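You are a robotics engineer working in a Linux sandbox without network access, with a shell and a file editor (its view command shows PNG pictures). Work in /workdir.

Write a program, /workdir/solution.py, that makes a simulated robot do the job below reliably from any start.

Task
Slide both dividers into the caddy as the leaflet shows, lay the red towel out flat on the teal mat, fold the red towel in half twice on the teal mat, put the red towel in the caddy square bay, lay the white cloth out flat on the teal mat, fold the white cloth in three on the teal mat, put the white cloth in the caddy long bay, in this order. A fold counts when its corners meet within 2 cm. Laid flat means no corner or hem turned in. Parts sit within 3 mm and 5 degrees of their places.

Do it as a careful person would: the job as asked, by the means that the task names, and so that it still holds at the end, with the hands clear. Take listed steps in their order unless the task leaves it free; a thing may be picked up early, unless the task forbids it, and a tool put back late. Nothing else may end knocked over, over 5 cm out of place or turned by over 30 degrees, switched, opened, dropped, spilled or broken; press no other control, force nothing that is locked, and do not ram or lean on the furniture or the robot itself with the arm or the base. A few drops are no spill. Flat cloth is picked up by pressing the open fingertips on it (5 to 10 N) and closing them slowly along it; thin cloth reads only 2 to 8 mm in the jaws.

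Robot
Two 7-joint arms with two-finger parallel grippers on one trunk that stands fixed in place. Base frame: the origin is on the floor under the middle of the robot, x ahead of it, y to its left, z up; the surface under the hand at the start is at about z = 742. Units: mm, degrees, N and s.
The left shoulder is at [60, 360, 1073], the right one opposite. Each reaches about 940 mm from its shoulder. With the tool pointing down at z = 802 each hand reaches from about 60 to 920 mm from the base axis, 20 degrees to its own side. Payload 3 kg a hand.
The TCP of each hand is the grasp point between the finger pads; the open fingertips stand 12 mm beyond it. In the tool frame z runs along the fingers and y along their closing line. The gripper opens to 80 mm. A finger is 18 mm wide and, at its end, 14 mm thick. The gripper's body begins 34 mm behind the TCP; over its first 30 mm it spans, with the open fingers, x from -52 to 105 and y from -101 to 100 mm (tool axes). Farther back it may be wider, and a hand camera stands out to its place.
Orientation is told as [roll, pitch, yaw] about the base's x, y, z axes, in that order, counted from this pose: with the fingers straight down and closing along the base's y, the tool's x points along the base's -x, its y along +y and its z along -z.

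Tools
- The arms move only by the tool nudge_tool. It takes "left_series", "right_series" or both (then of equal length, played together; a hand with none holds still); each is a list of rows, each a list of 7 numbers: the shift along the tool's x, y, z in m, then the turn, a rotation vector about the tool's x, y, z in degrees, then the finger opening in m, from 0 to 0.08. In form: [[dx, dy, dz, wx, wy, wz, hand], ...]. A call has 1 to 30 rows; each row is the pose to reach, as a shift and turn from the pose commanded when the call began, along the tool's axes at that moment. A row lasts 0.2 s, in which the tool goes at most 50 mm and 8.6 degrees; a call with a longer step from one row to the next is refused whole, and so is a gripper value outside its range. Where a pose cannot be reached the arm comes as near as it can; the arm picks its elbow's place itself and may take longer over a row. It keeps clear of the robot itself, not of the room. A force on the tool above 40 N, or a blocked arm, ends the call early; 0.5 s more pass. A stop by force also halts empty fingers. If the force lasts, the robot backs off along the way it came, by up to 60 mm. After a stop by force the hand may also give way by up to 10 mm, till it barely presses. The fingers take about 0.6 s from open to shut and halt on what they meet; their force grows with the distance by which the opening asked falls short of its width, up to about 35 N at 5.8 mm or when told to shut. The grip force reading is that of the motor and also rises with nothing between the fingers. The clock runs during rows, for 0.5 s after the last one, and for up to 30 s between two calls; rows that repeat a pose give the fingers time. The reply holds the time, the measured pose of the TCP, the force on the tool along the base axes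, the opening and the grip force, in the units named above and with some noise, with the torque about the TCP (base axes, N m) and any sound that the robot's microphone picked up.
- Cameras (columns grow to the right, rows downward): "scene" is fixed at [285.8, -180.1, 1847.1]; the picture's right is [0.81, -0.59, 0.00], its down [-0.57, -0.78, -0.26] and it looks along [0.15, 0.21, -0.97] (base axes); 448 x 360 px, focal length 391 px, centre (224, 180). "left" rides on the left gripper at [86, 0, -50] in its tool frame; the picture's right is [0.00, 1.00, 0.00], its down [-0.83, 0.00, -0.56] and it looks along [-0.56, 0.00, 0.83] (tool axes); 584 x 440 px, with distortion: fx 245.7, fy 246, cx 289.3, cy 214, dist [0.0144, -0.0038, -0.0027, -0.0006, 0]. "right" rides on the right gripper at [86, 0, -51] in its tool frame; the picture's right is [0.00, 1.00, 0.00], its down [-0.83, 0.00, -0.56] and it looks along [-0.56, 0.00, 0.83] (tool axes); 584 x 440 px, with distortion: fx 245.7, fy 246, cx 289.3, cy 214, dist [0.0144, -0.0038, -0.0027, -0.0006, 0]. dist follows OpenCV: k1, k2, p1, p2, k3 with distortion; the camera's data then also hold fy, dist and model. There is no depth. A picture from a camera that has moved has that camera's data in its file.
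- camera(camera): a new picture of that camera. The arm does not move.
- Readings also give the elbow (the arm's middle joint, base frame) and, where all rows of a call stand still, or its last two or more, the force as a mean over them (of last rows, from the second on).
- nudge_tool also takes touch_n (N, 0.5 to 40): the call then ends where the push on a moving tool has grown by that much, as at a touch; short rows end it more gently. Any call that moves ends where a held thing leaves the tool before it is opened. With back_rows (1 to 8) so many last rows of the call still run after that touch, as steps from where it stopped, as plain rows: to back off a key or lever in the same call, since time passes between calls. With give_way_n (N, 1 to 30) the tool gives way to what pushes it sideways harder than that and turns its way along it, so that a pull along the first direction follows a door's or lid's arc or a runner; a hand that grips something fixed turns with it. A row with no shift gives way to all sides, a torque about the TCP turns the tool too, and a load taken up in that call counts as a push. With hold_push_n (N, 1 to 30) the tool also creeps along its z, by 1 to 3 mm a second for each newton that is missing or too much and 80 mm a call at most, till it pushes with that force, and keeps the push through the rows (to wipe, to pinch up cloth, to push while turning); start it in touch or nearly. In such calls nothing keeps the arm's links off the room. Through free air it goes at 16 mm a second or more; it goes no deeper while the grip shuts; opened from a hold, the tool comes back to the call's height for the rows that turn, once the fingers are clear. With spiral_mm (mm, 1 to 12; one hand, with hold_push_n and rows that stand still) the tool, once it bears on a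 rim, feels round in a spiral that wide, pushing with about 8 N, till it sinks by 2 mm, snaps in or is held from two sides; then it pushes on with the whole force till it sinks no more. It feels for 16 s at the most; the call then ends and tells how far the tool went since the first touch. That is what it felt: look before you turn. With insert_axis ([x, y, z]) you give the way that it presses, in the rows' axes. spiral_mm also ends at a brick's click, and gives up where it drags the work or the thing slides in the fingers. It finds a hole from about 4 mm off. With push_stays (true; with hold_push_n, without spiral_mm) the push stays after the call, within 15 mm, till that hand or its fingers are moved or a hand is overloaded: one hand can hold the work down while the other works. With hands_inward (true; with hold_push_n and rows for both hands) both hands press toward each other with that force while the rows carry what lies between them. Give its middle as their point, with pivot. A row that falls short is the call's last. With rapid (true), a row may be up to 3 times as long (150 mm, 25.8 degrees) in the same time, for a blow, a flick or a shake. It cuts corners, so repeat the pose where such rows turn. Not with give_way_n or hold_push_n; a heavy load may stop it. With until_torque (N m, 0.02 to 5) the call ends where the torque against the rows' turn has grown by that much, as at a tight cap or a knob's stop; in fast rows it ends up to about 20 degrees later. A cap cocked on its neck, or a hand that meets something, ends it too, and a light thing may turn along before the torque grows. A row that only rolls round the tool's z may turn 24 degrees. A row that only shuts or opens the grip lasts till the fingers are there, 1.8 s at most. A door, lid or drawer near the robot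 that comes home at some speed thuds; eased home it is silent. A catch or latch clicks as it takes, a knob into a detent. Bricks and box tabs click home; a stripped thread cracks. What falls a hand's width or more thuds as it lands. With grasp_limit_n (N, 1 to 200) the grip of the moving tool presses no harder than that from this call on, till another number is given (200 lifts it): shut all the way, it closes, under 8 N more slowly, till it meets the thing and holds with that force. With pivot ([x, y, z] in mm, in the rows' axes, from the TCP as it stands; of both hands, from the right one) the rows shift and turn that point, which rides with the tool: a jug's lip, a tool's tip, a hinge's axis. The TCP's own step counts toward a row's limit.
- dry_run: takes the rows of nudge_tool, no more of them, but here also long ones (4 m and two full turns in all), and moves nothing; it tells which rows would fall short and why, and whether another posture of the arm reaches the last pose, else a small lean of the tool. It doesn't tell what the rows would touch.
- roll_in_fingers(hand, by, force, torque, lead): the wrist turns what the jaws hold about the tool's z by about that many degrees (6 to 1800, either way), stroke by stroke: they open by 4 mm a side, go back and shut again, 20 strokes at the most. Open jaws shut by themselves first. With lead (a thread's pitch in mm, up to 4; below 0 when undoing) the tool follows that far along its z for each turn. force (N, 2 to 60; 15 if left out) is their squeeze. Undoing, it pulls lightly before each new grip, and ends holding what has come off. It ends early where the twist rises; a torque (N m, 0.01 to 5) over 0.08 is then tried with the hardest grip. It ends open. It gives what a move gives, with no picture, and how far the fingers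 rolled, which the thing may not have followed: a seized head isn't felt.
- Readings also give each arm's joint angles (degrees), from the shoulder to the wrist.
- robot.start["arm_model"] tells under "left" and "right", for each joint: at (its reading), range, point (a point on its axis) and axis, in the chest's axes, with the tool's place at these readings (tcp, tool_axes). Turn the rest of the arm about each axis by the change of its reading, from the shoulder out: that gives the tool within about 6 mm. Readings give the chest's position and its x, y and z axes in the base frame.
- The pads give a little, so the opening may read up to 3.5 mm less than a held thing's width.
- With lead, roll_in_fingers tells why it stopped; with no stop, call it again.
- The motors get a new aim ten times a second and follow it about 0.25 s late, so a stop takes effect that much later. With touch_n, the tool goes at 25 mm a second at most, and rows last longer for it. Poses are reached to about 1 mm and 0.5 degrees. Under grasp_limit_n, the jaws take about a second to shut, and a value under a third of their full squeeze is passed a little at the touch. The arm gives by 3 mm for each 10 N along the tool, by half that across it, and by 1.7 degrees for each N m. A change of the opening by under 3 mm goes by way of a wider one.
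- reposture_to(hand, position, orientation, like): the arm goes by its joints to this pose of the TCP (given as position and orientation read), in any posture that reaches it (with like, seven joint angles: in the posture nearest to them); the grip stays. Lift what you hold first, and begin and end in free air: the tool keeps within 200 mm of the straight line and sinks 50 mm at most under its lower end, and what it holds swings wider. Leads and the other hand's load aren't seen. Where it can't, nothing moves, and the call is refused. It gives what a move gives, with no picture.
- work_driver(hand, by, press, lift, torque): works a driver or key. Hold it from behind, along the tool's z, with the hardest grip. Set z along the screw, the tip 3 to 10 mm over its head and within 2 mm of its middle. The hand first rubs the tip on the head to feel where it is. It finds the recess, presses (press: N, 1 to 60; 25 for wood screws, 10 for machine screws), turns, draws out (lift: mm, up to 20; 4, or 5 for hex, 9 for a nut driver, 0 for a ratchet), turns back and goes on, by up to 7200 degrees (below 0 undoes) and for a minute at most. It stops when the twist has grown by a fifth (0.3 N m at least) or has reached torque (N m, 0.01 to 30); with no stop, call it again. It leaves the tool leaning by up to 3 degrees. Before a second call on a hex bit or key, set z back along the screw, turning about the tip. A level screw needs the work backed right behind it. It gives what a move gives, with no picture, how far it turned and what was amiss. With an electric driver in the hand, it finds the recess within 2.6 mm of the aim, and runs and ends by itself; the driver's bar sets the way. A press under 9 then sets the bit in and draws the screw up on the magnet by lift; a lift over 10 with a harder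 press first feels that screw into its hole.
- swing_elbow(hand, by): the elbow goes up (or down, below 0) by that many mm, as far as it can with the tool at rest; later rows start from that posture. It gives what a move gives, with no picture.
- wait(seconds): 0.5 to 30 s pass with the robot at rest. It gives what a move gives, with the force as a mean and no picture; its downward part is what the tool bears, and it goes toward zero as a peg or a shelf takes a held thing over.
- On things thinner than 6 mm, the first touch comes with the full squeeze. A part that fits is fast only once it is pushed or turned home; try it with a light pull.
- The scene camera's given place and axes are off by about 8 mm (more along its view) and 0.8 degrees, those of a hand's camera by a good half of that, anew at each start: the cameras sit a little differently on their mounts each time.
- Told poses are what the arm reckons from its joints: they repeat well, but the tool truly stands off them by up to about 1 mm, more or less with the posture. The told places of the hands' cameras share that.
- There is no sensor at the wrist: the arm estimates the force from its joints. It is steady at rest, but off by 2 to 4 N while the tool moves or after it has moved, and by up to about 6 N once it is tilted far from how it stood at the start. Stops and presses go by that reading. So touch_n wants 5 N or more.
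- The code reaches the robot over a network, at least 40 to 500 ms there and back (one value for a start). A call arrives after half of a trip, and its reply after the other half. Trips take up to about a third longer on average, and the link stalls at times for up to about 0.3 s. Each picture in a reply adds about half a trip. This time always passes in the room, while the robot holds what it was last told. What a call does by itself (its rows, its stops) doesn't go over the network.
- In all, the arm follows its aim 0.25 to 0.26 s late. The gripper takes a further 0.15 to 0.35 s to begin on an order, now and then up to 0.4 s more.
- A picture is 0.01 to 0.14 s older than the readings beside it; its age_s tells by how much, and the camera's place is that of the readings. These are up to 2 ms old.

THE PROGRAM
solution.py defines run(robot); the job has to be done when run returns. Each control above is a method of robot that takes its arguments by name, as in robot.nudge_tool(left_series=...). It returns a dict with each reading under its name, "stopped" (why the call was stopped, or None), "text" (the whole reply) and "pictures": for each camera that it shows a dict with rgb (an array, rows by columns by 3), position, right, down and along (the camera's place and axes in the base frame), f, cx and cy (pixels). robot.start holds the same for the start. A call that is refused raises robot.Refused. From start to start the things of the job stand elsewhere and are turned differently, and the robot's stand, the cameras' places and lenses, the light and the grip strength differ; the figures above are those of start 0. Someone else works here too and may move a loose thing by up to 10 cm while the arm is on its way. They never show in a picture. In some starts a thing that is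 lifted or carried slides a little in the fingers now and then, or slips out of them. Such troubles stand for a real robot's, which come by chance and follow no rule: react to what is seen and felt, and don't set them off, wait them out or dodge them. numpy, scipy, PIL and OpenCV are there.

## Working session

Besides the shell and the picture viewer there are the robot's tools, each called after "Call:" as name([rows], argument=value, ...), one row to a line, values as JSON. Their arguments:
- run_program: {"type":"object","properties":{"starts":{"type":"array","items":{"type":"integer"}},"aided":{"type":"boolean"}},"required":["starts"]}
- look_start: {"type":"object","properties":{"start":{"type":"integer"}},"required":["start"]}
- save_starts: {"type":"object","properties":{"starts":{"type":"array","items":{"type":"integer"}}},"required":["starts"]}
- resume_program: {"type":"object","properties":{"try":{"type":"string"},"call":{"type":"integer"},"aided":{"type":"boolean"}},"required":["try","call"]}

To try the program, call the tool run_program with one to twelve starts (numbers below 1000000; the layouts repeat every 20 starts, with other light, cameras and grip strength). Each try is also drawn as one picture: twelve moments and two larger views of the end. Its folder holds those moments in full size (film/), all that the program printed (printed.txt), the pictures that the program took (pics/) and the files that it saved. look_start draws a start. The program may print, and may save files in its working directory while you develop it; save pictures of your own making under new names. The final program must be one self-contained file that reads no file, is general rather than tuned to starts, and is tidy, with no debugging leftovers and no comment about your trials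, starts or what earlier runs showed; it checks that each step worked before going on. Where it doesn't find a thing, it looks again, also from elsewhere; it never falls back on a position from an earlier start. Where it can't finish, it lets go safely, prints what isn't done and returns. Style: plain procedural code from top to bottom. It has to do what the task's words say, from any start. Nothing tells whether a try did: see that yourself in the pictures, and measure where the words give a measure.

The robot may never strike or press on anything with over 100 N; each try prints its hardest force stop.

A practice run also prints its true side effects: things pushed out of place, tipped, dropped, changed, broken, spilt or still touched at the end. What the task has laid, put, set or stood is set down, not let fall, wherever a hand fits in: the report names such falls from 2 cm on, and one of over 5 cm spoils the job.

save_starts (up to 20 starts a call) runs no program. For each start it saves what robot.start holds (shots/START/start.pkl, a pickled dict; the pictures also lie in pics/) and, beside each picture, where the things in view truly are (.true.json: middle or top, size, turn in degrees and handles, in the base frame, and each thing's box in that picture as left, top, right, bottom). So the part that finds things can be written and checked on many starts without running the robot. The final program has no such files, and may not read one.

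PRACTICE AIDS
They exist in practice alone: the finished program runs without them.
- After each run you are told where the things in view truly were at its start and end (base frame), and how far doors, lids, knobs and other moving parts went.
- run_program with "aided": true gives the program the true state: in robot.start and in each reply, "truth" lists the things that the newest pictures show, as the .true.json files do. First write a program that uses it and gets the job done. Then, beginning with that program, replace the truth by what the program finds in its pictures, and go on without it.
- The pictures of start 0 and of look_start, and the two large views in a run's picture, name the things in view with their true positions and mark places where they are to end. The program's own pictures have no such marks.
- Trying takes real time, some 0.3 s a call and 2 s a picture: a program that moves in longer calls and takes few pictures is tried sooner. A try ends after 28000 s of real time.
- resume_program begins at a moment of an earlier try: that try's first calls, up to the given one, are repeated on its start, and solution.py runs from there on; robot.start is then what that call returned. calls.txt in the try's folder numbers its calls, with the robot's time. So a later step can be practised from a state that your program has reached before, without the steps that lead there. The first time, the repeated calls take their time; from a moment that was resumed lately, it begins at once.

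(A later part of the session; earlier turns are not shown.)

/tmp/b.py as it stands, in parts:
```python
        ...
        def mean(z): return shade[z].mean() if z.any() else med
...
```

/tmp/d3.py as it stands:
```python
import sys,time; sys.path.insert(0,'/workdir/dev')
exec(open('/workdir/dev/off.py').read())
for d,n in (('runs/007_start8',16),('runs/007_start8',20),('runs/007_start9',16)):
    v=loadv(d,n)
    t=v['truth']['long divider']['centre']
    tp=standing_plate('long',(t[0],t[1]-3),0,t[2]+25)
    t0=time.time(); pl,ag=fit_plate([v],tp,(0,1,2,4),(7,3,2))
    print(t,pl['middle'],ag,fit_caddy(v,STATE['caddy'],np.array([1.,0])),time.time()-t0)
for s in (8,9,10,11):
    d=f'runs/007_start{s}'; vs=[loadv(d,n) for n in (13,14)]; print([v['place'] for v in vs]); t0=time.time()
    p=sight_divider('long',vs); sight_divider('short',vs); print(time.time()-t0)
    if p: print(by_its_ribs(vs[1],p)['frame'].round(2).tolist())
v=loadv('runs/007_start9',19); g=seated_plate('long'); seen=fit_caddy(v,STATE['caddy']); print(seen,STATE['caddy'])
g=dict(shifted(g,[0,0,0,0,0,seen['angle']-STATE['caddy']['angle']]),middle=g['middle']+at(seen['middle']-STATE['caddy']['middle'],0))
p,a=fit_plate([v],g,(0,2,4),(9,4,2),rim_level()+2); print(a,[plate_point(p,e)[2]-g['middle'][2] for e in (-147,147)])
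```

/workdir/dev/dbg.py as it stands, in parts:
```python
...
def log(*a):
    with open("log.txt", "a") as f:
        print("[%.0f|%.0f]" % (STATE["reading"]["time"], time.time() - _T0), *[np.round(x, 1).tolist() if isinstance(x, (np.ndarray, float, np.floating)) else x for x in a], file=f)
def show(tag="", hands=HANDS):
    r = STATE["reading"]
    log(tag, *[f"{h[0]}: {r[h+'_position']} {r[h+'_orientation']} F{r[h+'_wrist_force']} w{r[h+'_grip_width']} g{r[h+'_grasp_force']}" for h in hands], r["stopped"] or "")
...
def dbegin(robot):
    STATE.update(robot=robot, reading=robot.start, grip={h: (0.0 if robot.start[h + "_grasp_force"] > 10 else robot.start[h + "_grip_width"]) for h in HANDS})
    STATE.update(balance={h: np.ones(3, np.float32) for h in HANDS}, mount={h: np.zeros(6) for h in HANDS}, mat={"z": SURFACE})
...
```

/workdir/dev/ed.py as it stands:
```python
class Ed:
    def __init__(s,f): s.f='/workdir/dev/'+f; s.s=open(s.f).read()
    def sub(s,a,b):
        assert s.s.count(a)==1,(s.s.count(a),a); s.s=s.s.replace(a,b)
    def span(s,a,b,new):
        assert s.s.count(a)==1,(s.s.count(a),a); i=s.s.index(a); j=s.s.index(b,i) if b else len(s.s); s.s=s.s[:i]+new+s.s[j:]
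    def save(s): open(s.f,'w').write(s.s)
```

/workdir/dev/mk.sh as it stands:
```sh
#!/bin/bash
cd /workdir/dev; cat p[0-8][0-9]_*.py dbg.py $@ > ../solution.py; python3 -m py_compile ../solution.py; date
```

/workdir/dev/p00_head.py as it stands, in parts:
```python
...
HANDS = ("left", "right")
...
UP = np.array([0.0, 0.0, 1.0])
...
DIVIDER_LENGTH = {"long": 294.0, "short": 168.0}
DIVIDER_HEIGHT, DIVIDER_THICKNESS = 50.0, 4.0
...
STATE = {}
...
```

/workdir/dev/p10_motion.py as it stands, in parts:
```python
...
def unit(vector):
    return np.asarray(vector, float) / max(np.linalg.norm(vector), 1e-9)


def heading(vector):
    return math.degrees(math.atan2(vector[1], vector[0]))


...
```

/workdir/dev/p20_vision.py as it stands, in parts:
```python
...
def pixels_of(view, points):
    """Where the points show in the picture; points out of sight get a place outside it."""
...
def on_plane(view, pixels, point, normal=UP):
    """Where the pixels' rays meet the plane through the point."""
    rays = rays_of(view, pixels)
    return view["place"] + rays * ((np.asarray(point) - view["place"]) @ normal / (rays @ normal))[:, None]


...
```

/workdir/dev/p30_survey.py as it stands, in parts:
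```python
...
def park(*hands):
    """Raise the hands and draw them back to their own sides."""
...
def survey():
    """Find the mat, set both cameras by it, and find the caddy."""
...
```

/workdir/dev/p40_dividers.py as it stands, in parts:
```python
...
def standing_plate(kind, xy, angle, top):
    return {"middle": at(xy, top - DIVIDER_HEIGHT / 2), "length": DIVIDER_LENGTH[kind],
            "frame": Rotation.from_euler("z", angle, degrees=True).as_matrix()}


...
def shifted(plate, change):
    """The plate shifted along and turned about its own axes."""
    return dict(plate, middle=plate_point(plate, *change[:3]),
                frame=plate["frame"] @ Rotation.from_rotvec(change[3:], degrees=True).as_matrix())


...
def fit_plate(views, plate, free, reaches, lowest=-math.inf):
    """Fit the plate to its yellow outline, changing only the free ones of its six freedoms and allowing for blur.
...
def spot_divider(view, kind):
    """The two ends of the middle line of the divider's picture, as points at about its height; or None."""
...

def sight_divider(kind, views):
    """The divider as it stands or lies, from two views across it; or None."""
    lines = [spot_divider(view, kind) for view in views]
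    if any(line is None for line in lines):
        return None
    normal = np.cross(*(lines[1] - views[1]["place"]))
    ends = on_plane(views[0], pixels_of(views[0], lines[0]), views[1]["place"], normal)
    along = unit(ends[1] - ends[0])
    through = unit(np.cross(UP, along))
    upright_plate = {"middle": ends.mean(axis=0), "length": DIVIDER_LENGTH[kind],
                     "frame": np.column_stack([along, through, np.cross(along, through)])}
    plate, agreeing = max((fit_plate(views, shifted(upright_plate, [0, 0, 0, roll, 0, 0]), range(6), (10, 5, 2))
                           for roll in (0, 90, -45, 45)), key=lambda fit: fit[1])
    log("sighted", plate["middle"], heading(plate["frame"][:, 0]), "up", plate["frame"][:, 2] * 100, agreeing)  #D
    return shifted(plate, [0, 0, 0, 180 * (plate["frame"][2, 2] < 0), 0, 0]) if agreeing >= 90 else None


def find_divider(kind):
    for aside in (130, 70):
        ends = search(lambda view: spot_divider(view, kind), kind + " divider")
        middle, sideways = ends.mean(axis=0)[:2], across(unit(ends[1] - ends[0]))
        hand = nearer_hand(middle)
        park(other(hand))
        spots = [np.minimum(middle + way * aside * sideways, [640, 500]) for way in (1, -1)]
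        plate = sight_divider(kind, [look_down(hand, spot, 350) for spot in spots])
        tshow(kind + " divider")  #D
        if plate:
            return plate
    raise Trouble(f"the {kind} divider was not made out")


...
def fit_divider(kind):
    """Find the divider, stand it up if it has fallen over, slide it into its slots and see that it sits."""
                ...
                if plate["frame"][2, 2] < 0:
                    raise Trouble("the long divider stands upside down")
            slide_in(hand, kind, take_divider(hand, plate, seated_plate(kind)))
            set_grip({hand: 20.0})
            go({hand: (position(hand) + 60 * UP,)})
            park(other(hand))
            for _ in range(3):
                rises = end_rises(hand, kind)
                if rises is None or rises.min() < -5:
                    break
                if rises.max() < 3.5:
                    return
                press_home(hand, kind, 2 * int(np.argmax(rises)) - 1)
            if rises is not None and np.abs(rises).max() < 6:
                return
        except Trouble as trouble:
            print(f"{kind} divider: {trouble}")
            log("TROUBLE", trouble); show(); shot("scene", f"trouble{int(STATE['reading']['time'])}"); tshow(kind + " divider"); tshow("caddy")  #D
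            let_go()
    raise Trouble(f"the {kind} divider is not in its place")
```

```bash
cd /workdir; cat > /tmp/e.py <<'E'
import sys; sys.path.insert(0,'/workdir/dev')
from ed import Ed
e=Ed('p40_dividers.py')
e.span('def sight_divider','def find_divider','''def sight_divider(kind, views):
    """The divider as it stands or lies, from two views across it; or None."""
    lines, guesses = [spot_divider(view, kind) for view in views], []
    for line in (line for line in lines if line is not None):
        guesses.append(standing_plate(kind, line.mean(axis=0), heading(line[1] - line[0]), line[0, 2] + DIVIDER_HEIGHT / 2))
    if len(guesses) == 2:
        ends = on_plane(views[0], pixels_of(views[0], lines[0]), views[1]["place"], np.cross(*(lines[1] - views[1]["place"])))
        along = unit(ends[1] - ends[0])
        through = unit(np.cross(UP, along))
        plate = dict(guesses[0], middle=ends.mean(axis=0), frame=np.column_stack([along, through, np.cross(along, through)]))
        guesses += [shifted(plate, [0, 0, 0, roll, 0, 0]) for roll in (0, 90, -45, 45)]
    plate, agreeing = max((fit_plate(views, guess, range(6), (9, 4, 2)) for guess in guesses), key=lambda fit: fit[1], default=(None, 0))
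    if plate: log("sighted", plate["middle"], heading(plate["frame"][:, 0]), "up", plate["frame"][:, 2] * 100, agreeing)  #D
    return shifted(plate, [0, 0, 0, 180 * (plate["frame"][2, 2] < 0), 0, 0]) if agreeing >= 140 else None


''')
e.sub('''                if rises is None or rises.min() < -5:
                    break
                if rises.max() < 3.5:''','''                if rises is None or rises.min() < -8:
                    break
                if rises.max() < 4.5:''')
e.sub("np.abs(rises).max() < 6","np.abs(rises).max() < 7")
e.sub('''        if plate:
            return plate''','''        if plate is not None:
            return plate''')
e.save()
E
python3 /tmp/e.py; python3 /tmp/d3.py | tail -22
cat > dev/e33.py <<'E'
def run(robot):
    dbegin(robot)
    try:
        survey(); log('SURVEY',STATE['caddy'],STATE['mat']['z'])
        for kind in DIVIDER_LENGTH: fit_divider(kind); log('DONE',kind)
        park(*HANDS)
    except Trouble as t:
        print('FAILED',t); log('FAILED',t); show()
E
cd dev; ./mk.sh e33.py; python3 undefined.py
```

```text
ribs [-6.599999904632568, -1.399999976158142, -3.5, -0.699999988079071]
[[1.0, 0.0, -0.0], [-0.0, 1.0, 0.01], [0.0, -0.01, 1.0]]
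[array([ 508.87,  321.79, 1121.68]), array([ 508.07,  473.39, 1041.08])]
sighted [508.8, 471.9, 770.1] -0.0 up [-0.9, 1.4, 100.0] 204
sighted [509.9, 416.4, 770.8] 0.6 up [0.3, -1.6, 100.0] 262
1.413862705230713
ribs [-5.599999904632568, -1.2999999523162842, -2.799999952316284, -0.699999988079071]
[[1.0, -0.0, -0.01], [0.0, 1.0, 0.01], [0.01, -0.01, 1.0]]
[array([ 515.01,  318.37, 1123.26]), array([ 515.22,  469.46, 1043.43])]
sighted [510.2, 472.5, 768.0] -0.1 up [-0.3, -0.7, 100.0] 208
sighted [510.7, 415.9, 771.1] 0.2 up [0.8, -2.1, 100.0] 251
1.6222238540649414
ribs [-6.699999809265137, -1.5, -3.4000000953674316, -0.800000011920929]
[[1.0, 0.0, -0.0], [-0.0, 1.0, -0.01], [0.0, 0.01, 1.0]]
[array([ 515.04,  325.73, 1118.55]), array([ 514.34,  477.53, 1038.65])]
sighted [509.3, 472.5, 769.4] 0.0 up [-0.4, 1.0, 100.0] 151
sighted [510.1, 416.8, 769.8] 0.4 up [-0.3, -1.3, 100.0] 255
0.8815467357635498
ribs [-6.5, -1.2000000476837158, -2.299999952316284, -0.800000011920929]
[[1.0, 0.0, -0.0], [-0.0, 1.0, 0.01], [0.0, -0.01, 1.0]]
{'middle': array([ 510.34, -296.21]), 'angle': np.float64(0.2171281075613688)} {'middle': array([ 510.35, -295.77]), 'angle': np.float64(0.2247207047009182)}
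110 [np.float64(-4.255496701069433), np.float64(2.1658047630796773)]
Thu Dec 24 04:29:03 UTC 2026
TUNE missing set() unused set()
```

Call:
run_program(starts=[1,4,15,16,23,8,9,10,11,13,0,2], aided=true)

```text
start 1: the program ran to its end; ended at 408 s after 216 calls; force stops 0; side effects: none; picture: runs/042_start1/film.png
truly, at the start (base frame, mm): long divider middle [510.0, 476.0, 769.0], turned -90.0 degrees; short divider middle [510.0, 417.0, 769.0], turned -90.0 degrees; red towel middle [449.0, 310.0, 756.0], its own corners [[382.0, 377.0, 753.0], [386.0, 243.0, 742.0], [508.0, 230.0, 749.0], [533.0, 359.0, 741.0]], 31% lying open; teal mat top [525.0, 40.0, 742.0], turned -90.0 degrees; caddy square bay top [458.0, -232.0, 744.0], turned -90.0 degrees; white cloth middle [624.0, 300.0, 755.0], its own corners [[575.0, 381.0, 741.0], [577.0, 242.0, 741.0], [705.0, 212.0, 741.0], [681.0, 391.0, 741.0]], 36% lying open; caddy long bay top [510.0, -382.0, 744.0], turned -90.0 degrees; caddy middle [510.0, -295.0, 760.0], turned -90.0 degrees; leaflet middle [869.0, -161.0, 873.0], turned -82.0 degrees; stock carton middle [915.0, 500.0, 795.0], turned -94.0 degrees
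truly, at the end (base frame, mm): long divider middle [411.0, -217.0, 774.0], turned 90.0 degrees; short divider middle [555.0, -232.0, 769.0], turned -180.0 degrees; red towel middle [449.0, 310.0, 756.0], its own corners [[382.0, 377.0, 753.0], [386.0, 243.0, 742.0], [508.0, 230.0, 749.0], [533.0, 359.0, 741.0]], 31% lying open; teal mat top [525.0, 40.0, 742.0], turned -90.0 degrees; caddy square bay top [456.0, -232.0, 744.0], turned -90.0 degrees; white cloth middle [624.0, 300.0, 755.0], its own corners [[575.0, 381.0, 741.0], [577.0, 242.0, 741.0], [705.0, 212.0, 741.0], [681.0, 391.0, 741.0]], 36% lying open; caddy long bay top [509.0, -382.0, 744.0], turned -90.0 degrees; caddy middle [509.0, -295.0, 760.0], turned -90.0 degrees
short divider: the short divider was not made out
short divider: the short divider was not made out

start 4: the program ran to its end; ended at 517 s after 280 calls; force stops 0; side effects: none; picture: runs/042_start4/film.png
truly, at the start (base frame, mm): long divider middle [510.0, 476.0, 769.0], turned -90.0 degrees; short divider middle [510.0, 417.0, 769.0], turned -90.0 degrees; red towel middle [449.0, 310.0, 756.0], its own corners [[382.0, 377.0, 753.0], [386.0, 243.0, 742.0], [508.0, 230.0, 749.0], [533.0, 359.0, 741.0]], 31% lying open; teal mat top [525.0, 40.0, 742.0], turned -90.0 degrees; caddy square bay top [458.0, -232.0, 744.0], turned -90.0 degrees; white cloth middle [624.0, 300.0, 755.0], its own corners [[575.0, 381.0, 741.0], [577.0, 242.0, 741.0], [705.0, 212.0, 741.0], [681.0, 391.0, 741.0]], 36% lying open; caddy long bay top [510.0, -382.0, 744.0], turned -90.0 degrees; caddy middle [510.0, -295.0, 760.0], turned -90.0 degrees
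truly, at the end (base frame, mm): long divider middle [511.0, -315.0, 769.0], turned -90.0 degrees; short divider middle [556.0, -232.0, 769.0], turned 0.0 degrees; red towel middle [449.0, 310.0, 756.0], its own corners [[382.0, 377.0, 753.0], [386.0, 243.0, 742.0], [508.0, 230.0, 749.0], [533.0, 359.0, 741.0]], 31% lying open; teal mat top [525.0, 40.0, 742.0], turned -90.0 degrees; caddy square bay top [458.0, -232.0, 744.0], turned -90.0 degrees; white cloth middle [624.0, 300.0, 755.0], its own corners [[575.0, 381.0, 741.0], [577.0, 242.0, 741.0], [705.0, 212.0, 741.0], [681.0, 391.0, 741.0]], 36% lying open; caddy long bay top [510.0, -382.0, 744.0], turned -90.0 degrees; caddy middle [510.0, -295.0, 760.0], turned -90.0 degrees
short divider: the caddy was not found
short divider: the caddy was not found
short divider: the short divider was not made out
FAILED the short divider is not in its place

start 15: the program ran to its end; ended at 221 s after 134 calls; force stops 0; side effects: none; picture: runs/042_start15/film.png
truly, at the start (base frame, mm): long divider middle [510.0, 476.0, 769.0], turned -90.0 degrees; short divider middle [510.0, 417.0, 769.0], turned -90.0 degrees; red towel middle [449.0, 310.0, 756.0], its own corners [[382.0, 377.0, 753.0], [386.0, 243.0, 742.0], [508.0, 230.0, 749.0], [533.0, 359.0, 741.0]], 31% lying open; teal mat top [525.0, 40.0, 742.0], turned -90.0 degrees; caddy square bay top [458.0, -232.0, 744.0], turned -90.0 degrees; white cloth middle [624.0, 300.0, 755.0], its own corners [[575.0, 381.0, 741.0], [577.0, 242.0, 741.0], [705.0, 212.0, 741.0], [681.0, 391.0, 741.0]], 36% lying open; caddy long bay top [510.0, -382.0, 744.0], turned -90.0 degrees; leaflet middle [851.0, -3.0, 873.0], turned -96.0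 degrees; caddy middle [510.0, -295.0, 760.0], turned -90.0 degrees
truly, at the end (base frame, mm): long divider middle [510.0, -316.0, 769.0], turned -90.0 degrees; short divider middle [555.0, -232.0, 769.0], turned 180.0 degrees; red towel middle [449.0, 310.0, 756.0], its own corners [[382.0, 377.0, 753.0], [386.0, 243.0, 742.0], [508.0, 230.0, 749.0], [533.0, 359.0, 741.0]], 31% lying open; teal mat top [525.0, 40.0, 742.0], turned -90.0 degrees; caddy square bay top [458.0, -232.0, 744.0], turned -90.0 degrees; white cloth middle [624.0, 300.0, 755.0], its own corners [[575.0, 381.0, 741.0], [577.0, 242.0, 741.0], [705.0, 212.0, 741.0], [681.0, 391.0, 741.0]], 36% lying open; caddy long bay top [510.0, -382.0, 744.0], turned -90.0 degrees; caddy middle [510.0, -295.0, 760.0], turned -90.0 degrees

start 16: the program ran to its end; ended at 329 s after 190 calls; force stops 0; side effects: none; picture: runs/042_start16/film.png
truly, at the start (base frame, mm): long divider middle [510.0, 476.0, 769.0], turned -90.0 degrees; short divider middle [510.0, 417.0, 769.0], turned -90.0 degrees; red towel middle [449.0, 310.0, 756.0], its own corners [[382.0, 377.0, 753.0], [386.0, 243.0, 742.0], [508.0, 230.0, 749.0], [533.0, 359.0, 741.0]], 31% lying open; teal mat top [525.0, 40.0, 742.0], turned -90.0 degrees; caddy square bay top [458.0, -232.0, 744.0], turned -90.0 degrees; white cloth middle [624.0, 300.0, 755.0], its own corners [[575.0, 381.0, 741.0], [577.0, 242.0, 741.0], [705.0, 212.0, 741.0], [681.0, 391.0, 741.0]], 36% lying open; caddy long bay top [510.0, -382.0, 744.0], turned -90.0 degrees; caddy middle [510.0, -295.0, 760.0], turned -90.0 degrees
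truly, at the end (base frame, mm): long divider middle [511.0, -316.0, 769.0], turned -90.0 degrees; short divider middle [555.0, -231.0, 769.0], turned 0.0 degrees; red towel middle [449.0, 310.0, 756.0], its own corners [[382.0, 377.0, 753.0], [386.0, 243.0, 742.0], [508.0, 230.0, 749.0], [533.0, 359.0, 741.0]], 31% lying open; teal mat top [525.0, 40.0, 742.0], turned -90.0 degrees; caddy square bay top [458.0, -232.0, 744.0], turned -90.0 degrees; white cloth middle [624.0, 300.0, 755.0], its own corners [[575.0, 381.0, 741.0], [577.0, 242.0, 741.0], [705.0, 212.0, 741.0], [681.0, 391.0, 741.0]], 36% lying open; caddy long bay top [511.0, -382.0, 744.0], turned -90.0 degrees; caddy middle [511.0, -295.0, 760.0], turned -90.0 degrees
short divider: the caddy was not found

start 23: the program ran to its end; ended at 584 s after 357 calls; force stops 0; side effects: none; picture: runs/042_start23/film.png
truly, at the start (base frame, mm): long divider middle [510.0, 476.0, 769.0], turned -90.0 degrees; short divider middle [510.0, 417.0, 769.0], turned -90.0 degrees; red towel middle [449.0, 309.0, 756.0], its own corners [[382.0, 377.0, 753.0], [386.0, 242.0, 742.0], [508.0, 230.0, 749.0], [533.0, 359.0, 741.0]], 31% lying open; teal mat top [525.0, 40.0, 742.0], turned -90.0 degrees; caddy square bay top [457.0, -232.0, 744.0], turned -90.0 degrees; white cloth middle [624.0, 300.0, 755.0], its own corners [[575.0, 381.0, 741.0], [577.0, 242.0, 741.0], [705.0, 211.0, 741.0], [681.0, 391.0, 741.0]], 36% lying open; caddy long bay top [510.0, -382.0, 744.0], turned -90.0 degrees; caddy middle [510.0, -295.0, 760.0], turned -90.0 degrees; leaflet middle [865.0, 2.0, 873.0], turned -102.0 degrees
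truly, at the end (base frame, mm): long divider middle [497.0, -316.0, 788.0], turned -91.0 degrees; short divider middle [526.0, 66.0, 744.0], turned -90.0 degrees; red towel middle [449.0, 309.0, 756.0], its own corners [[382.0, 377.0, 753.0], [386.0, 242.0, 742.0], [508.0, 230.0, 749.0], [533.0, 359.0, 741.0]], 31% lying open; teal mat top [525.0, 40.0, 742.0], turned -90.0 degrees; caddy square bay top [458.0, -232.0, 744.0], turned -90.0 degrees; white cloth middle [624.0, 300.0, 755.0], its own corners [[575.0, 381.0, 741.0], [577.0, 242.0, 741.0], [705.0, 211.0, 741.0], [681.0, 391.0, 741.0]], 36% lying open; caddy long bay top [510.0, -382.0, 744.0], turned -90.0 degrees; caddy middle [510.0, -295.0, 760.0], turned -90.0 degrees
short divider: the short divider was not made out
short divider: the short divider was not made out
short divider: the caddy was not found
short divider: the short divider was not made out
FAILED the short divider is not in its place

start 8: the program ran to its end; ended at 432 s after 239 calls; force stops 0; side effects: none; picture: runs/042_start8/film.png
truly, at the start (base frame, mm): long divider middle [510.0, 476.0, 769.0], turned -90.0 degrees; short divider middle [510.0, 417.0, 769.0], turned -90.0 degrees; red towel middle [449.0, 310.0, 756.0], its own corners [[382.0, 377.0, 753.0], [386.0, 243.0, 742.0], [508.0, 230.0, 749.0], [533.0, 359.0, 741.0]], 31% lying open; teal mat top [525.0, 40.0, 742.0], turned -90.0 degrees; caddy square bay top [458.0, -232.0, 744.0], turned -90.0 degrees; white cloth middle [624.0, 300.0, 755.0], its own corners [[575.0, 381.0, 741.0], [577.0, 242.0, 741.0], [705.0, 212.0, 741.0], [681.0, 391.0, 741.0]], 36% lying open; caddy long bay top [510.0, -382.0, 744.0], turned -90.0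 degrees; caddy middle [510.0, -295.0, 760.0], turned -90.0 degrees
truly, at the end (base frame, mm): long divider middle [511.0, -315.0, 769.0], turned -90.0 degrees; short divider middle [521.0, 10.0, 744.0], turned -90.0 degrees; red towel middle [449.0, 310.0, 756.0], its own corners [[382.0, 377.0, 753.0], [386.0, 243.0, 742.0], [508.0, 230.0, 749.0], [533.0, 359.0, 741.0]], 31% lying open; teal mat top [525.0, 40.0, 742.0], turned -90.0 degrees; caddy square bay top [458.0, -232.0, 744.0], turned -90.0 degrees; white cloth middle [624.0, 300.0, 755.0], its own corners [[575.0, 381.0, 741.0], [577.0, 242.0, 741.0], [705.0, 212.0, 741.0], [681.0, 391.0, 741.0]], 36% lying open; caddy long bay top [511.0, -382.0, 744.0], turned -90.0 degrees; caddy middle [511.0, -295.0, 760.0], turned -90.0 degrees
short divider: the short divider was not made out
short divider: the short divider was not made out
short divider: the caddy was not found
short divider: the short divider was not made out
short divider: the short divider was not made out
FAILED the short divider is not in its place

start 9: the program ran to its end; ended at 169 s after 95 calls; force stops 0; side effects: none; picture: runs/042_start9/film.png
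truly, at the start (base frame, mm): long divider middle [510.0, 476.0, 769.0], turned -90.0 degrees; short divider middle [510.0, 417.0, 769.0], turned -90.0 degrees; red towel middle [449.0, 309.0, 756.0], its own corners [[382.0, 377.0, 753.0], [386.0, 242.0, 742.0], [508.0, 230.0, 749.0], [533.0, 359.0, 741.0]], 31% lying open; teal mat top [525.0, 40.0, 742.0], turned -90.0 degrees; caddy square bay top [457.0, -232.0, 744.0], turned -90.0 degrees; white cloth middle [624.0, 300.0, 755.0], its own corners [[575.0, 381.0, 741.0], [577.0, 242.0, 741.0], [705.0, 211.0, 741.0], [681.0, 391.0, 741.0]], 36% lying open; caddy long bay top [510.0, -382.0, 744.0], turned -90.0 degrees; leaflet middle [867.0, -61.0, 873.0], turned -94.0 degrees; caddy middle [510.0, -295.0, 760.0], turned -90.0 degrees
truly, at the end (base frame, mm): long divider middle [510.0, -316.0, 769.0], turned -90.0 degrees; short divider middle [555.0, -233.0, 769.0], turned -180.0 degrees; red towel middle [449.0, 309.0, 756.0], its own corners [[382.0, 377.0, 753.0], [386.0, 242.0, 742.0], [508.0, 230.0, 749.0], [533.0, 359.0, 741.0]], 31% lying open; teal mat top [525.0, 40.0, 742.0], turned -90.0 degrees; caddy square bay top [457.0, -232.0, 744.0], turned -90.0 degrees; white cloth middle [624.0, 300.0, 755.0], its own corners [[575.0, 381.0, 741.0], [577.0, 242.0, 741.0], [705.0, 211.0, 741.0], [681.0, 391.0, 741.0]], 36% lying open; caddy long bay top [510.0, -382.0, 744.0], turned -90.0 degrees; caddy middle [510.0, -295.0, 760.0], turned -90.0 degrees

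start 10: the program ran to its end; ended at 625 s after 360 calls; force stops 1, the hardest at 40 N; side effects: none; picture: runs/042_start10/film.png
truly, at the start (base frame, mm): long divider middle [510.0, 476.0, 769.0], turned -90.0 degrees; short divider middle [510.0, 417.0, 769.0], turned -90.0 degrees; red towel middle [449.0, 309.0, 756.0], its own corners [[382.0, 377.0, 753.0], [386.0, 242.0, 742.0], [508.0, 230.0, 749.0], [533.0, 359.0, 741.0]], 31% lying open; teal mat top [525.0, 40.0, 742.0], turned -90.0 degrees; caddy square bay top [457.0, -232.0, 744.0], turned -90.0 degrees; white cloth middle [624.0, 300.0, 755.0], its own corners [[575.0, 381.0, 741.0], [577.0, 242.0, 741.0], [705.0, 211.0, 741.0], [681.0, 391.0, 741.0]], 36% lying open; caddy long bay top [510.0, -382.0, 744.0], turned -90.0 degrees; caddy middle [510.0, -295.0, 760.0], turned -90.0 degrees; stock carton middle [915.0, 500.0, 795.0], turned -94.0 degrees
truly, at the end (base frame, mm): long divider middle [495.0, -323.0, 768.0], turned -179.0 degrees; short divider middle [523.0, 67.0, 744.0], turned -90.0 degrees; red towel middle [449.0, 309.0, 756.0], its own corners [[382.0, 377.0, 753.0], [386.0, 242.0, 742.0], [508.0, 230.0, 749.0], [533.0, 359.0, 741.0]], 31% lying open; teal mat top [525.0, 40.0, 742.0], turned -90.0 degrees; caddy square bay top [457.0, -232.0, 744.0], turned -90.0 degrees; white cloth middle [624.0, 300.0, 755.0], its own corners [[575.0, 381.0, 741.0], [577.0, 242.0, 741.0], [705.0, 211.0, 741.0], [681.0, 391.0, 741.0]], 36% lying open; caddy long bay top [511.0, -382.0, 744.0], turned -90.0 degrees; caddy middle [510.0, -295.0, 760.0], turned -90.0 degrees
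short divider: the short divider was not made out
short divider: the short divider was not made out
short divider: the caddy was not found
short divider: the short divider was not made out
short divider: the divider is not in the fingers
FAILED the short divider is not in its place

start 11: the program ran to its end; ended at 503 s after 273 calls; force stops 0; side effects: none; picture: runs/042_start11/film.png
truly, at the start (base frame, mm): long divider middle [510.0, 476.0, 769.0], turned -90.0 degrees; short divider middle [510.0, 417.0, 769.0], turned -90.0 degrees; red towel middle [449.0, 310.0, 756.0], its own corners [[382.0, 377.0, 753.0], [386.0, 243.0, 742.0], [508.0, 230.0, 749.0], [533.0, 359.0, 741.0]], 31% lying open; teal mat top [525.0, 40.0, 742.0], turned -90.0 degrees; caddy square bay top [458.0, -232.0, 744.0], turned -90.0 degrees; white cloth middle [624.0, 300.0, 755.0], its own corners [[575.0, 381.0, 741.0], [577.0, 242.0, 741.0], [705.0, 212.0, 741.0], [681.0, 391.0, 741.0]], 36% lying open; caddy long bay top [510.0, -382.0, 744.0], turned -90.0 degrees; caddy middle [510.0, -295.0, 760.0], turned -90.0 degrees
truly, at the end (base frame, mm): long divider middle [508.0, -315.0, 769.0], turned -90.0 degrees; short divider middle [554.0, -232.0, 769.0], turned 180.0 degrees; red towel middle [449.0, 310.0, 756.0], its own corners [[382.0, 377.0, 753.0], [386.0, 243.0, 742.0], [508.0, 230.0, 749.0], [533.0, 359.0, 741.0]], 31% lying open; teal mat top [525.0, 40.0, 742.0], turned -90.0 degrees; caddy square bay top [457.0, -232.0, 744.0], turned -90.0 degrees; white cloth middle [624.0, 300.0, 755.0], its own corners [[575.0, 381.0, 741.0], [577.0, 242.0, 741.0], [705.0, 212.0, 741.0], [681.0, 391.0, 741.0]], 36% lying open;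 caddy long bay top [509.0, -382.0, 744.0], turned -90.0 degrees; caddy middle [509.0, -295.0, 760.0], turned -90.0 degrees
short divider: the divider is not in the fingers
short divider: the short divider was not made out
short divider: the divider is not in the fingers
short divider: the divider is not in the fingers
FAILED the short divider is not in its place

start 13: the program ran to its end; ended at 293 s after 230 calls; force stops 0; side effects: none; picture: runs/042_start13/film.png
truly, at the start (base frame, mm): long divider middle [510.0, 476.0, 769.0], turned -90.0 degrees; short divider middle [510.0, 417.0, 769.0], turned -90.0 degrees; red towel middle [449.0, 310.0, 756.0], its own corners [[382.0, 377.0, 753.0], [386.0, 243.0, 742.0], [508.0, 230.0, 749.0], [533.0, 359.0, 741.0]], 31% lying open; teal mat top [525.0, 40.0, 742.0], turned -90.0 degrees; caddy square bay top [458.0, -232.0, 744.0], turned -90.0 degrees; white cloth middle [624.0, 300.0, 755.0], its own corners [[575.0, 381.0, 741.0], [577.0, 242.0, 741.0], [705.0, 212.0, 741.0], [681.0, 391.0, 741.0]], 36% lying open; caddy long bay top [510.0, -382.0, 744.0], turned -90.0 degrees; leaflet middle [813.0, -125.0, 873.0], turned -96.0 degrees; caddy middle [510.0, -295.0, 760.0], turned -90.0 degrees
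truly, at the end (base frame, mm): long divider middle [580.0, 15.0, 747.0], turned -157.0 degrees; short divider middle [510.0, 417.0, 769.0], turned -90.0 degrees; red towel middle [449.0, 310.0, 756.0], its own corners [[382.0, 377.0, 753.0], [386.0, 243.0, 742.0], [508.0, 230.0, 749.0], [533.0, 359.0, 741.0]], 31% lying open; teal mat top [525.0, 40.0, 742.0], turned -90.0 degrees; caddy square bay top [460.0, -233.0, 744.0], turned -90.0 degrees; white cloth middle [624.0, 300.0, 755.0], its own corners [[575.0, 381.0, 741.0], [577.0, 242.0, 741.0], [705.0, 212.0, 741.0], [681.0, 391.0, 741.0]], 36% lying open; caddy long bay top [513.0, -383.0, 744.0], turned -90.0 degrees; caddy middle [513.0, -296.0, 760.0], turned -90.0 degrees
long divider: the divider is not in the fingers
long divider: a hand did not get to its place
long divider: the long divider was not made out
long divider: the long divider was not made out
long divider: the long divider was not made out
long divider: the long divider was not made out
FAILED the long divider is not in its place

start 0: the program ran to its end; ended at 743 s after 376 calls; force stops 0; side effects: none; picture: runs/042_start0/film.png
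truly, at the start (base frame, mm): long divider middle [510.0, 476.0, 769.0], turned -90.0 degrees; short divider middle [510.0, 417.0, 769.0], turned -90.0 degrees; red towel middle [449.0, 309.0, 756.0], its own corners [[382.0, 377.0, 753.0], [386.0, 242.0, 742.0], [508.0, 230.0, 749.0], [533.0, 359.0, 741.0]], 31% lying open; teal mat top [525.0, 40.0, 742.0], turned -90.0 degrees; caddy square bay top [457.0, -232.0, 744.0], turned -90.0 degrees; white cloth middle [624.0, 300.0, 755.0], its own corners [[575.0, 381.0, 741.0], [577.0, 242.0, 741.0], [705.0, 211.0, 741.0], [681.0, 391.0, 741.0]], 36% lying open; caddy long bay top [510.0, -382.0, 744.0], turned -90.0 degrees; caddy middle [510.0, -295.0, 760.0], turned -90.0 degrees; leaflet middle [883.0, -29.0, 873.0], turned -98.0 degrees
truly, at the end (base frame, mm): long divider middle [511.0, -317.0, 769.0], turned -89.0 degrees; short divider middle [554.0, -232.0, 769.0], turned -179.0 degrees; red towel middle [449.0, 309.0, 756.0], its own corners [[382.0, 377.0, 753.0], [386.0, 242.0, 742.0], [508.0, 230.0, 749.0], [533.0, 359.0, 741.0]], 31% lying open; teal mat top [525.0, 40.0, 742.0], turned -90.0 degrees; caddy square bay top [457.0, -234.0, 744.0], turned -89.0 degrees; white cloth middle [624.0, 300.0, 755.0], its own corners [[575.0, 381.0, 741.0], [577.0, 242.0, 741.0], [705.0, 211.0, 741.0], [681.0, 391.0, 741.0]], 36% lying open; caddy long bay top [512.0, -383.0, 744.0], turned -89.0 degrees; caddy middle [510.0, -296.0, 760.0], turned -89.0 degrees
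short divider: the caddy was not found
short divider: the caddy was not found
FAILED the short divider is not in its place

start 2: the program ran to its end; ended at 556 s after 340 calls; force stops 0; side effects: none; picture: runs/042_start2/film.png
truly, at the start (base frame, mm): long divider middle [510.0, 476.0, 769.0], turned -90.0 degrees; short divider middle [510.0, 417.0, 769.0], turned -90.0 degrees; red towel middle [449.0, 310.0, 756.0], its own corners [[382.0, 377.0, 753.0], [386.0, 243.0, 742.0], [508.0, 230.0, 749.0], [533.0, 359.0, 741.0]], 31% lying open; teal mat top [525.0, 40.0, 742.0], turned -90.0 degrees; caddy square bay top [458.0, -232.0, 744.0], turned -90.0 degrees; white cloth middle [624.0, 300.0, 755.0], its own corners [[575.0, 381.0, 741.0], [577.0, 242.0, 741.0], [705.0, 212.0, 741.0], [681.0, 391.0, 741.0]], 36% lying open; caddy long bay top [510.0, -382.0, 744.0], turned -90.0 degrees; caddy middle [510.0, -295.0, 760.0], turned -90.0 degrees
truly, at the end (base frame, mm): long divider middle [512.0, -316.0, 769.0], turned -90.0 degrees; short divider middle [525.0, 12.0, 744.0], turned 90.0 degrees; red towel middle [449.0, 310.0, 756.0], its own corners [[382.0, 377.0, 753.0], [386.0, 243.0, 742.0], [508.0, 230.0, 749.0], [533.0, 359.0, 741.0]], 31% lying open; teal mat top [525.0, 40.0, 742.0], turned -90.0 degrees; caddy square bay top [460.0, -232.0, 744.0], turned -90.0 degrees; white cloth middle [624.0, 300.0, 755.0], its own corners [[575.0, 381.0, 741.0], [577.0, 242.0, 741.0], [705.0, 212.0, 741.0], [681.0, 391.0, 741.0]], 36% lying open; caddy long bay top [512.0, -382.0, 744.0], turned -90.0 degrees; caddy middle [512.0, -295.0, 760.0], turned -90.0 degrees
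short divider: the caddy was not found
short divider: the caddy was not found
short divider: the short divider was not made out
short divider: the short divider was not made out
FAILED the short divider is not in its place
```

```bash
cd /workdir; f(){ grep -E "sighted|ribs|through|along \(|along None|side [0-9]|width|seated|TROUBLE|divider \[|STOP|DONE|across|passed|REFUSED|NOT THERE" runs/042_start$1/log.txt | sed -E 's/^\[([0-9]+)\|([0-9]+)\]/\1/; s/ -90.0 0//; s/np.float64//; s/divider//; s/  */ /g; s/stopped in row//; s/the force on the tool changed.*/F/; s/([0-9]\.[0-9])[0-9]{4,}/\1/g' | cut -c1-120 | head -$2 | tr '\n' '|' ; echo; }; for s in 9 0 2 8; do echo "== $s"; f $s 48; done; tail -1 runs/042_start0/log.txt | cut -c1-20;  tail -1 runs/042_start9/log.txt | cut -c1-20
```

```text
== 9
10 STOP  9 (right hand): F|70 sighted [509.4, 471.0, 772.2] 0.0 up [-0.9, 3.7, 99.9] 224|70 long [510.0, 476.0, 769.0]|73 ribs [-5.0, -1.2, -3.4, -0.5]|88 through -2.8 [25, 24]|88 along ([510.19, -295.83], 0.15)|91 side 126 caddy err [0.6, 0.0] d [10.1, 0.0, 3.2] [-0.0, -0.1, 0.0] now [498.7, -318.0, 841.1]|91 long [499.0, -314.0, 841.0]|100 long [511.0, -316.0, 808.0]|102 width 20.0 20.1|102 long [510.0, -316.0, 790.0]|105 STOP  7 (left hand): F|105 long [511.0, -316.0, 769.0]|114 seated? 107 [-4.8, 3.6] [1.3, -0.0, -0.6] [-0.1, 0.3]|114 long [511.0, -316.0, 769.0]|114 DONE long|123 sighted [509.6, 416.3, 770.2] 0.6 up [0.5, -2.8, 100.0] 244|123 short [510.0, 417.0, 769.0]|137 through -1.0 [24, 24]|137 along ([510.19, -295.72], 0.06)|140 side 134 caddy err [0.3, 0.0] d [-0.8, 0.0, -0.5] [0.0, 0.0, -0.0] now [510.4, -233.6, 846.4]|140 short [510.0, -234.0, 845.0]|147 through 3.2 [24, 23]|147 along ([510.37, -295.72], 0.2)|154 short [555.0, -233.0, 807.0] -180.0 0|157 width 14.8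 15.2|157 short [555.0, -233.0, 790.0] 180.0 0|159 STOP  7 (left hand): F|159 short [555.0, -233.0, 769.0] -180.0 0|166 seated? 57 [-0.2, 1.1] [1.4, 0.0, 0.4] [-0.7, 0.1]|166 short [555.0, -233.0, 769.0] -180.0 0|166 DONE short|
== 0
11 STOP  9 (right hand): F|79 sighted [508.0, 470.8, 772.5] 0.2 up [-0.9, 3.6, 99.9] 214|79 long [510.0, 476.0, 769.0]|82 ribs [-5.9, -1.3, -4.0, -0.6]|98 through -0.4 [23, 23]|98 along ([510.85, -294.93], 0.38)|102 side 122 caddy err [0.4, 0.0] d [8.1, 0.0, 2.5] [-0.0, -1.7, 0.0] now [500.1, -321.1, 844.8]|102 long [501.0, -318.0, 844.0]|112 long [512.0, -316.0, 808.0] -89.0 2|115 STOP  6 (left hand): F|115 width 25.6 22.2|115 long [512.0, -317.0, 803.0] -90.0 1|118 through 1.8 [30, 30]|118 along ([510.85, -295.37], 0.57)|120 side 148 caddy err [1.0, 0.0] d [-0.1, 0.0, -1.0] [0.0, -1.5, 0.0] now [512.2, -318.1, 847.4]|120 long [514.0, -315.0, 848.0]|130 long [513.0, -315.0, 810.0] -89.0 1|133 width 22.7 15.6|133 long [512.0, -316.0, 796.0] -89.0 3|135 through -1.0 [33, 32]|135 along ([510.86, -296.2], 0.71)|137 side 144 caddy err [1.9, 0.0] d [0.4, 0.0, -3.7] [-0.0, -3.1, -0.0] now [512.2, -318.9, 848.8]|137 long [515.0, -315.0, 849.0] -90.0 2|148 long [515.0, -316.0, 810.0] -89.0 1|151 width 16.3 8.4|151 long [516.0, -316.0, 796.0] -89.0 3|153 through 0.5 [35, 35]|153 along ([510.85, -296.05], 0.72)|155 side 149 caddy err [1.8, 0.0] d [-0.7, 0.1, -3.8] [0.0, -3.9, -0.1] now [512.2, -319.3, 849.1]|155 long [515.0, -316.0, 850.0] -89.0 2|165 long [512.0, -317.0, 810.0] -89.0 1|168 width 10.8 10.2|168 long [513.0, -317.0, 791.0] -90.0 1|171 long [513.0, -318.0, 769.0] -89.0 0|182 seated? 120 [-3.7, 0.7] [0.8, 0.0, -1.5] [0.9, -0.6]|182 long [513.0, -318.0, 769.0] -89.0 0|182 DONE long|193 sighted [508.8, 416.2, 769.8] 1.1 up [1.4, -2.2, 100.0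] 220|193 short [510.0, 417.0, 769.0]|208 through 1.0 [26, 25]|208 along ([510.86, -296.68], 0.49)|212 side 137 caddy err [3.2, 0.0] d [1.9, 0.0, 0.0] [0.0, -0.2, -0.0] now [505.8, -233.5, 847.9]|212 short [509.0, -234.0, 847.0]|220 through -5.9 [26, 25]|220 along ([511.52, -296.67], 0.82)|228 short [556.0, -235.0, 808.0] -179.0 0|231 width 24.4 24.5|231 short [556.0, -235.0, 790.0] -179.0 0|
== 2
10 STOP  9 (right hand): F|71 sighted [509.9, 471.9, 770.8] -0.2 up [-0.5, 2.4, 100.0] 220|71 long [510.0, 476.0, 769.0]|73 ribs [-7.0, -1.3, -3.5, -0.6]|87 through -12.3 [21, 21]|87 along ([510.5, -295.54], -0.22)|90 side 139 caddy err [0.2, -0.0] d [-0.2, -0.0, -0.6] [0.1, -0.3, -0.0] now [510.2, -318.4, 845.4]|90 long [510.0, -315.0, 843.0]|99 long [511.0, -316.0, 806.0] -90.0 1|101 width 5.7 4.9|101 long [511.0, -316.0, 790.0]|103 through -3.3 [20, 21]|103 along ([510.5, -295.75], -0.49)|104 side 144 caddy err [0.2, -0.0] d [-0.3, -0.0, -0.3] [0.0, -0.2, 0.0] now [509.7, -319.1, 846.9]|104 long [509.0, -315.0, 845.0]|113 long [510.0, -316.0, 807.0]|115 width 5.6 4.7|115 long [511.0, -316.0, 789.0]|117 through 0.3 [21, 21]|117 along ([510.51, -295.64], -0.23)|119 side 140 caddy err [0.2, -0.0] d [-0.4, 0.0, -0.0] [-0.0, -0.4, -0.0] now [510.4, -320.0, 846.4]|119 long [510.0, -316.0, 844.0] -91.0 0|127 long [510.0, -315.0, 806.0]|129 width 5.7 4.9|129 long [511.0, -315.0, 789.0]|131 through 3.6 [21, 21]|131 along ([510.51, -295.52], -0.22)|133 side 145 caddy err [0.0, -0.0] d [0.0, -0.0, 0.1] [0.0, -0.1, 0.0] now [510.3, -318.6, 846.8]|133 long [510.0, -315.0, 845.0]|141 long [509.0, -317.0, 807.0]|143 width 5.7 4.7|143 long [509.0, -316.0, 788.0]|145 through -1.1 [21, 21]|145 along ([510.5, -295.63], -0.2)|147 side 144 caddy err [0.1, -0.0] d [0.3, -0.0, 0.0] [0.0, -0.2, -0.0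] now [509.8, -319.4, 846.9]|147 long [510.0, -315.0, 845.0]|155 long [512.0, -316.0, 806.0] -90.0 1|157 width 5.8 3.9|157 long [511.0, -316.0, 794.0] -90.0 4|159 through -2.8 [21, 21]|159 along ([510.5, -296.28], -0.09)|161 side 150 caddy err [0.7, -0.0] d [-0.2, 0.0, -3.2] [-0.1, -3.3, 0.0] now [511.8, -319.5, 848.9]|161 long [512.0, -315.0, 848.0] -90.0 3|169 long [510.0, -316.0, 808.0]|172 width 4.0 4.0|172 long [510.0, -316.0, 791.0]|174 long [510.0, -316.0, 769.0]|184 seated? 107 [-5.4, 2.0] [-0.5, 0.0, -1.7] [-0.4, 0.4]|
== 8
10 STOP  9 (right hand): F|75 sighted [508.6, 471.4, 770.2] 0.1 up [-0.7, 3.4, 99.9] 218|75 long [510.0, 476.0, 769.0]|77 ribs [-6.5, -1.2, -3.5, -0.6]|92 through 2.3 [28, 28]|92 along ([510.37, -294.69], 0.31)|96 side 145 caddy err [2.2, 0.0] d [-1.5, 0.0, -1.9] [-0.0, -0.1, -0.0] now [513.6, -316.7, 847.3]|96 long [514.0, -313.0, 844.0]|105 long [511.0, -315.0, 808.0]|108 width 18.0 18.2|108 long [511.0, -315.0, 791.0]|111 STOP  7 (left hand): F|111 long [512.0, -316.0, 769.0]|121 seated? 118 [-6.5, -2.0] [1.4, 0.0, -4.3] [-0.4, -0.9]|121 long [511.0, -316.0, 769.0]|121 DONE long|130 sighted [509.1, 416.6, 768.8] 0.8 up [0.8, -2.3, 100.0] 260|130 short [510.0, 417.0, 769.0]|146 through 4.1 [28, 28]|146 along ([510.37, -295.01], 0.34)|149 side 146 caddy err [1.7, 0.0] d [-0.9, -0.0, -2.4] [0.0, -0.2, 0.0] now [510.3, -232.0, 852.1]|149 short [511.0, -232.0, 850.0]|156 through -11.2 [28, 28]|156 along ([509.91, -295.02], 0.32)|164 short [555.0, -232.0, 809.0] -180.0 0|167 width 18.6 18.1|167 short [555.0, -232.0, 792.0] -180.0 0|170 STOP  7 (left hand): F|170 short [556.0, -232.0, 769.0] -179.0 0|177 seated? 0 [-11.0, -9.3] [5.3, 0.0, -10.1] [-0.0, 0.3]|177 short [555.0, -232.0, 769.0] -180.0 0|204 sighted [537.6, -236.0, 771.6] 95.0 up [-13.3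, 28.0, 95.1] 112|204 short [555.0, -232.0, 769.0] -180.0 0|219 sighted [555.5, -224.6, 800.6] -90.7 up [21.1, -21.7, 95.3] 28|219 short [555.0, -232.0, 769.0] -180.0 0|219 TROUBLE the short was not made out|219 short [555.0, -232.0, 769.0] -180.0 0|240 sighted [549.3, -234.9, 787.5] -89.4 up [26.1, 26.7, 92.8] 118|240 short [555.0, -232.0, 769.0] -180.0 0|255 sighted [555.9, -228.1, 770.8] 90.1 up [1.0, 0.8, 100.0] 121|255 short [555.0, -232.0, 769.0] -180.0 0|255 TROUBLE the short was not made out|255 short [555.0, -232.0, 769.0] -180.0 0|277 sighted [555.2, -229.7, 770.6] 89.4 up [2.8, 3.0, 99.9] 125|277 short [555.0, -232.0, 769.0] -180.0 0|292 sighted [555.9, -229.3, 771.0] -90.2 up [1.6, 1.9, 100.0] 141|292 short [555.0, -232.0, 769.0] -180.0 0|307 through 3.0 [25, 25]|
[742|2390]  l: [445.
[169|490] swung left
```

```bash
cd /workdir; for s in 0 1 2 4 8 9 10 11 13 15 16 23; do echo "== $s"; grep -E "width|seated|TROUBLE|left the tool|DONE|across|passed|REFUSED|NOT THERE|along None|long divider \[.* 7[89].\.0\]" runs/042_start$s/log.txt | grep -v "divider \[" | sed -E 's/^\[([0-9]+)\|([0-9]+)\]/\1/; s/ -90.0 0//; s/np.float64//; s/divider//; s/  */ /g; s/stopped in row.*left the tool.*/SLIP/; s/([0-9]\.[0-9])[0-9]{4,}/\1/g; s/(seated\? [0-9]+ \[[^]]*\]).*/\1/; s/(across|passed).*/\1/' | cut -c1-60 | head -17 | tr '\n' '|' ; echo; done
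```

```text
== 0
115 width 25.6 22.2|133 width 22.7 15.6|151 width 16.3 8.4|168 width 10.8 10.2|182 seated? 120 [-3.7, 0.7]|182 DONE long|231 width 24.4 24.5|242 seated? 3 [-7.0, -7.4]|367 width 14.9 14.7|383 along None|383 TROUBLE aim the caddy is not where it was|401 TROUBLE the caddy was not found|473 width 24.1 24.4|484 seated? 0 [-9.1, -7.9]|561 width 15.4 15.2|571 seated? 9 [12.5, -18.0]|641 along None|
== 1
112 width 18.1 18.2|126 seated? 118 [-5.3, -1.3]|126 DONE long|175 width 16.8 19.5|203 width 16.1 17.4|230 width 19.4 18.2|240 seated? 0 [-8.3, -6.7]|275 TROUBLE the short was not made out|325 TROUBLE the short was not made out|395 width 14.6 13.7|405 seated? 119 [2.7, 2.6]|405 DONE short|
== 2
101 width 5.7 4.9|115 width 5.6 4.7|129 width 5.7 4.9|143 width 5.7 4.7|157 width 5.8 3.9|172 width 4.0 4.0|184 seated? 107 [-5.4, 2.0]|184 DONE long|227 width 6.0 6.4|236 seated? 0 [-7.0, -6.0]|299 along None|299 TROUBLE aim the caddy is not where it was|315 TROUBLE the caddy was not found|379 width 6.0 6.6|403 width 6.1 6.3|412 seated? 0 [-6.9, -6.3]|474 along None|
== 4
108 width 20.1 20.0|122 seated? 120 [-6.7, -1.7]|122 DONE long|168 width 18.6 18.9|178 seated? 0 [-6.9, -4.9]|219 along None|219 TROUBLE aim the caddy is not where it was|237 TROUBLE the caddy was not found|304 width 18.7 18.7|313 seated? 4 [-6.0, -4.6]|365 along None|365 TROUBLE aim the caddy is not where it was|382 TROUBLE the caddy was not found|450 width 17.1 17.6|460 seated? 8 [-7.7, -1.5]|513 TROUBLE the short was not made out|
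== 8
108 width 18.0 18.2|121 seated? 118 [-6.5, -2.0]|121 DONE long|167 width 18.6 18.1|177 seated? 0 [-11.0, -9.3]|219 TROUBLE the short was not made out|255 TROUBLE the short was not made out|318 along None|318 TROUBLE aim the caddy is not where it was|338 NOT THERE l: [499.8, -185.7, 1025.1] [0.0, 20.1, 0.3] F[|left_grip_width: 79.9|338 TROUBLE aim a hand did not get to its place|358 TROUBLE the caddy was not found|375 STOP SLIP|405 TROUBLE the short was not made out|428 TROUBLE the short was not made out|
== 9
102 width 20.0 20.1|114 seated? 107 [-4.8, 3.6]|114 DONE long|157 width 14.8 15.2|166 seated? 57 [-0.2, 1.1]|166 DONE short|
== 10
11 STOP stopped in row 9 (right hand): the force on the tool|108 width 20.2 17.8|124 width 18.0 14.5|140 width 11.4 7.1|156 width 5.2 5.4|169 seated? 117 [-6.3, 1.3]|169 DONE long|215 width 20.7 20.8|225 seated? 0 [-8.0, -6.2]|316 TROUBLE the short was not made out|409 TROUBLE the short was not made out|493 width 10.3 12.7|502 TROUBLE aim the was not made out over the caddy|519 TROUBLE the caddy was not found|576 TROUBLE the short was not made out|620 TROUBLE the is not in the fingers|
== 11
110 width 20.8 20.9|123 seated? 117 [-5.6, 0.6]|123 DONE long|170 width 21.7 32.9|196 width 31.8 30.1|206 seated? 0 [-8.6, -7.2]|284 width 13.7 14.5|294 seated? 4 [-5.1, -6.6]|327 TROUBLE the is not in the fingers|374 TROUBLE the short was not made out|405 TROUBLE the is not in the fingers|499 TROUBLE the is not in the fingers|
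== 13
74 STOP SLIP|80 TROUBLE aim the is not in the fingers|80 TROUBLE the is not in the fingers|120 width 15.7 10.6|132 width 12.3 6.1|145 width 8.5 2.9|157 width 4.4 4.9|169 width 4.7 0.4|183 width 2.0 2.8|198 width 2.1 1.7|204 NOT THERE l: [450.8, -316.1, 858.5] [-0.1, 13.7, -0.3] F|left_grip_width: 2.8|204 TROUBLE a hand did not get to its place|234 TROUBLE the long was not made out|252 TROUBLE the long was not made out|271 TROUBLE the long was not made out|290 TROUBLE the long was not made out|
== 15
105 width 9.4 11.0|120 width 9.4 10.7|135 width 9.5 11.1|151 width 9.3 9.8|162 seated? 114 [2.6, 2.8]|162 DONE long|207 width 19.7 20.2|217 seated? 40 [-0.8, -0.3]|217 DONE short|
== 16
101 width 18.3 15.6|115 width 14.7 14.7|127 seated? 104 [-5.0, 0.5]|127 DONE long|169 width 20.6 20.9|178 seated? 0 [-8.7, -7.0]|240 along None|240 TROUBLE aim the caddy is not where it was|254 TROUBLE the caddy was not found|316 width 19.0 18.9|325 seated? 37 [-3.0, -3.3]|325 DONE short|
== 23
102 width 12.4 12.5|120 width 12.5 12.8|139 width 12.2 12.9|157 width 12.4 12.5|169 seated? 120 [-3.7, 1.9]|169 DONE long|213 width 20.7 21.0|222 seated? 11 [-30.3, 23.8]|299 width 14.1 16.0|323 width 16.1 16.5|333 seated? 17 [10.9, 3.7]|374 TROUBLE the short was not made out|439 TROUBLE the short was not made out|508 along None|508 TROUBLE aim the caddy is not where it was|525 TROUBLE the caddy was not found|580 TROUBLE the short was not made out|
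```

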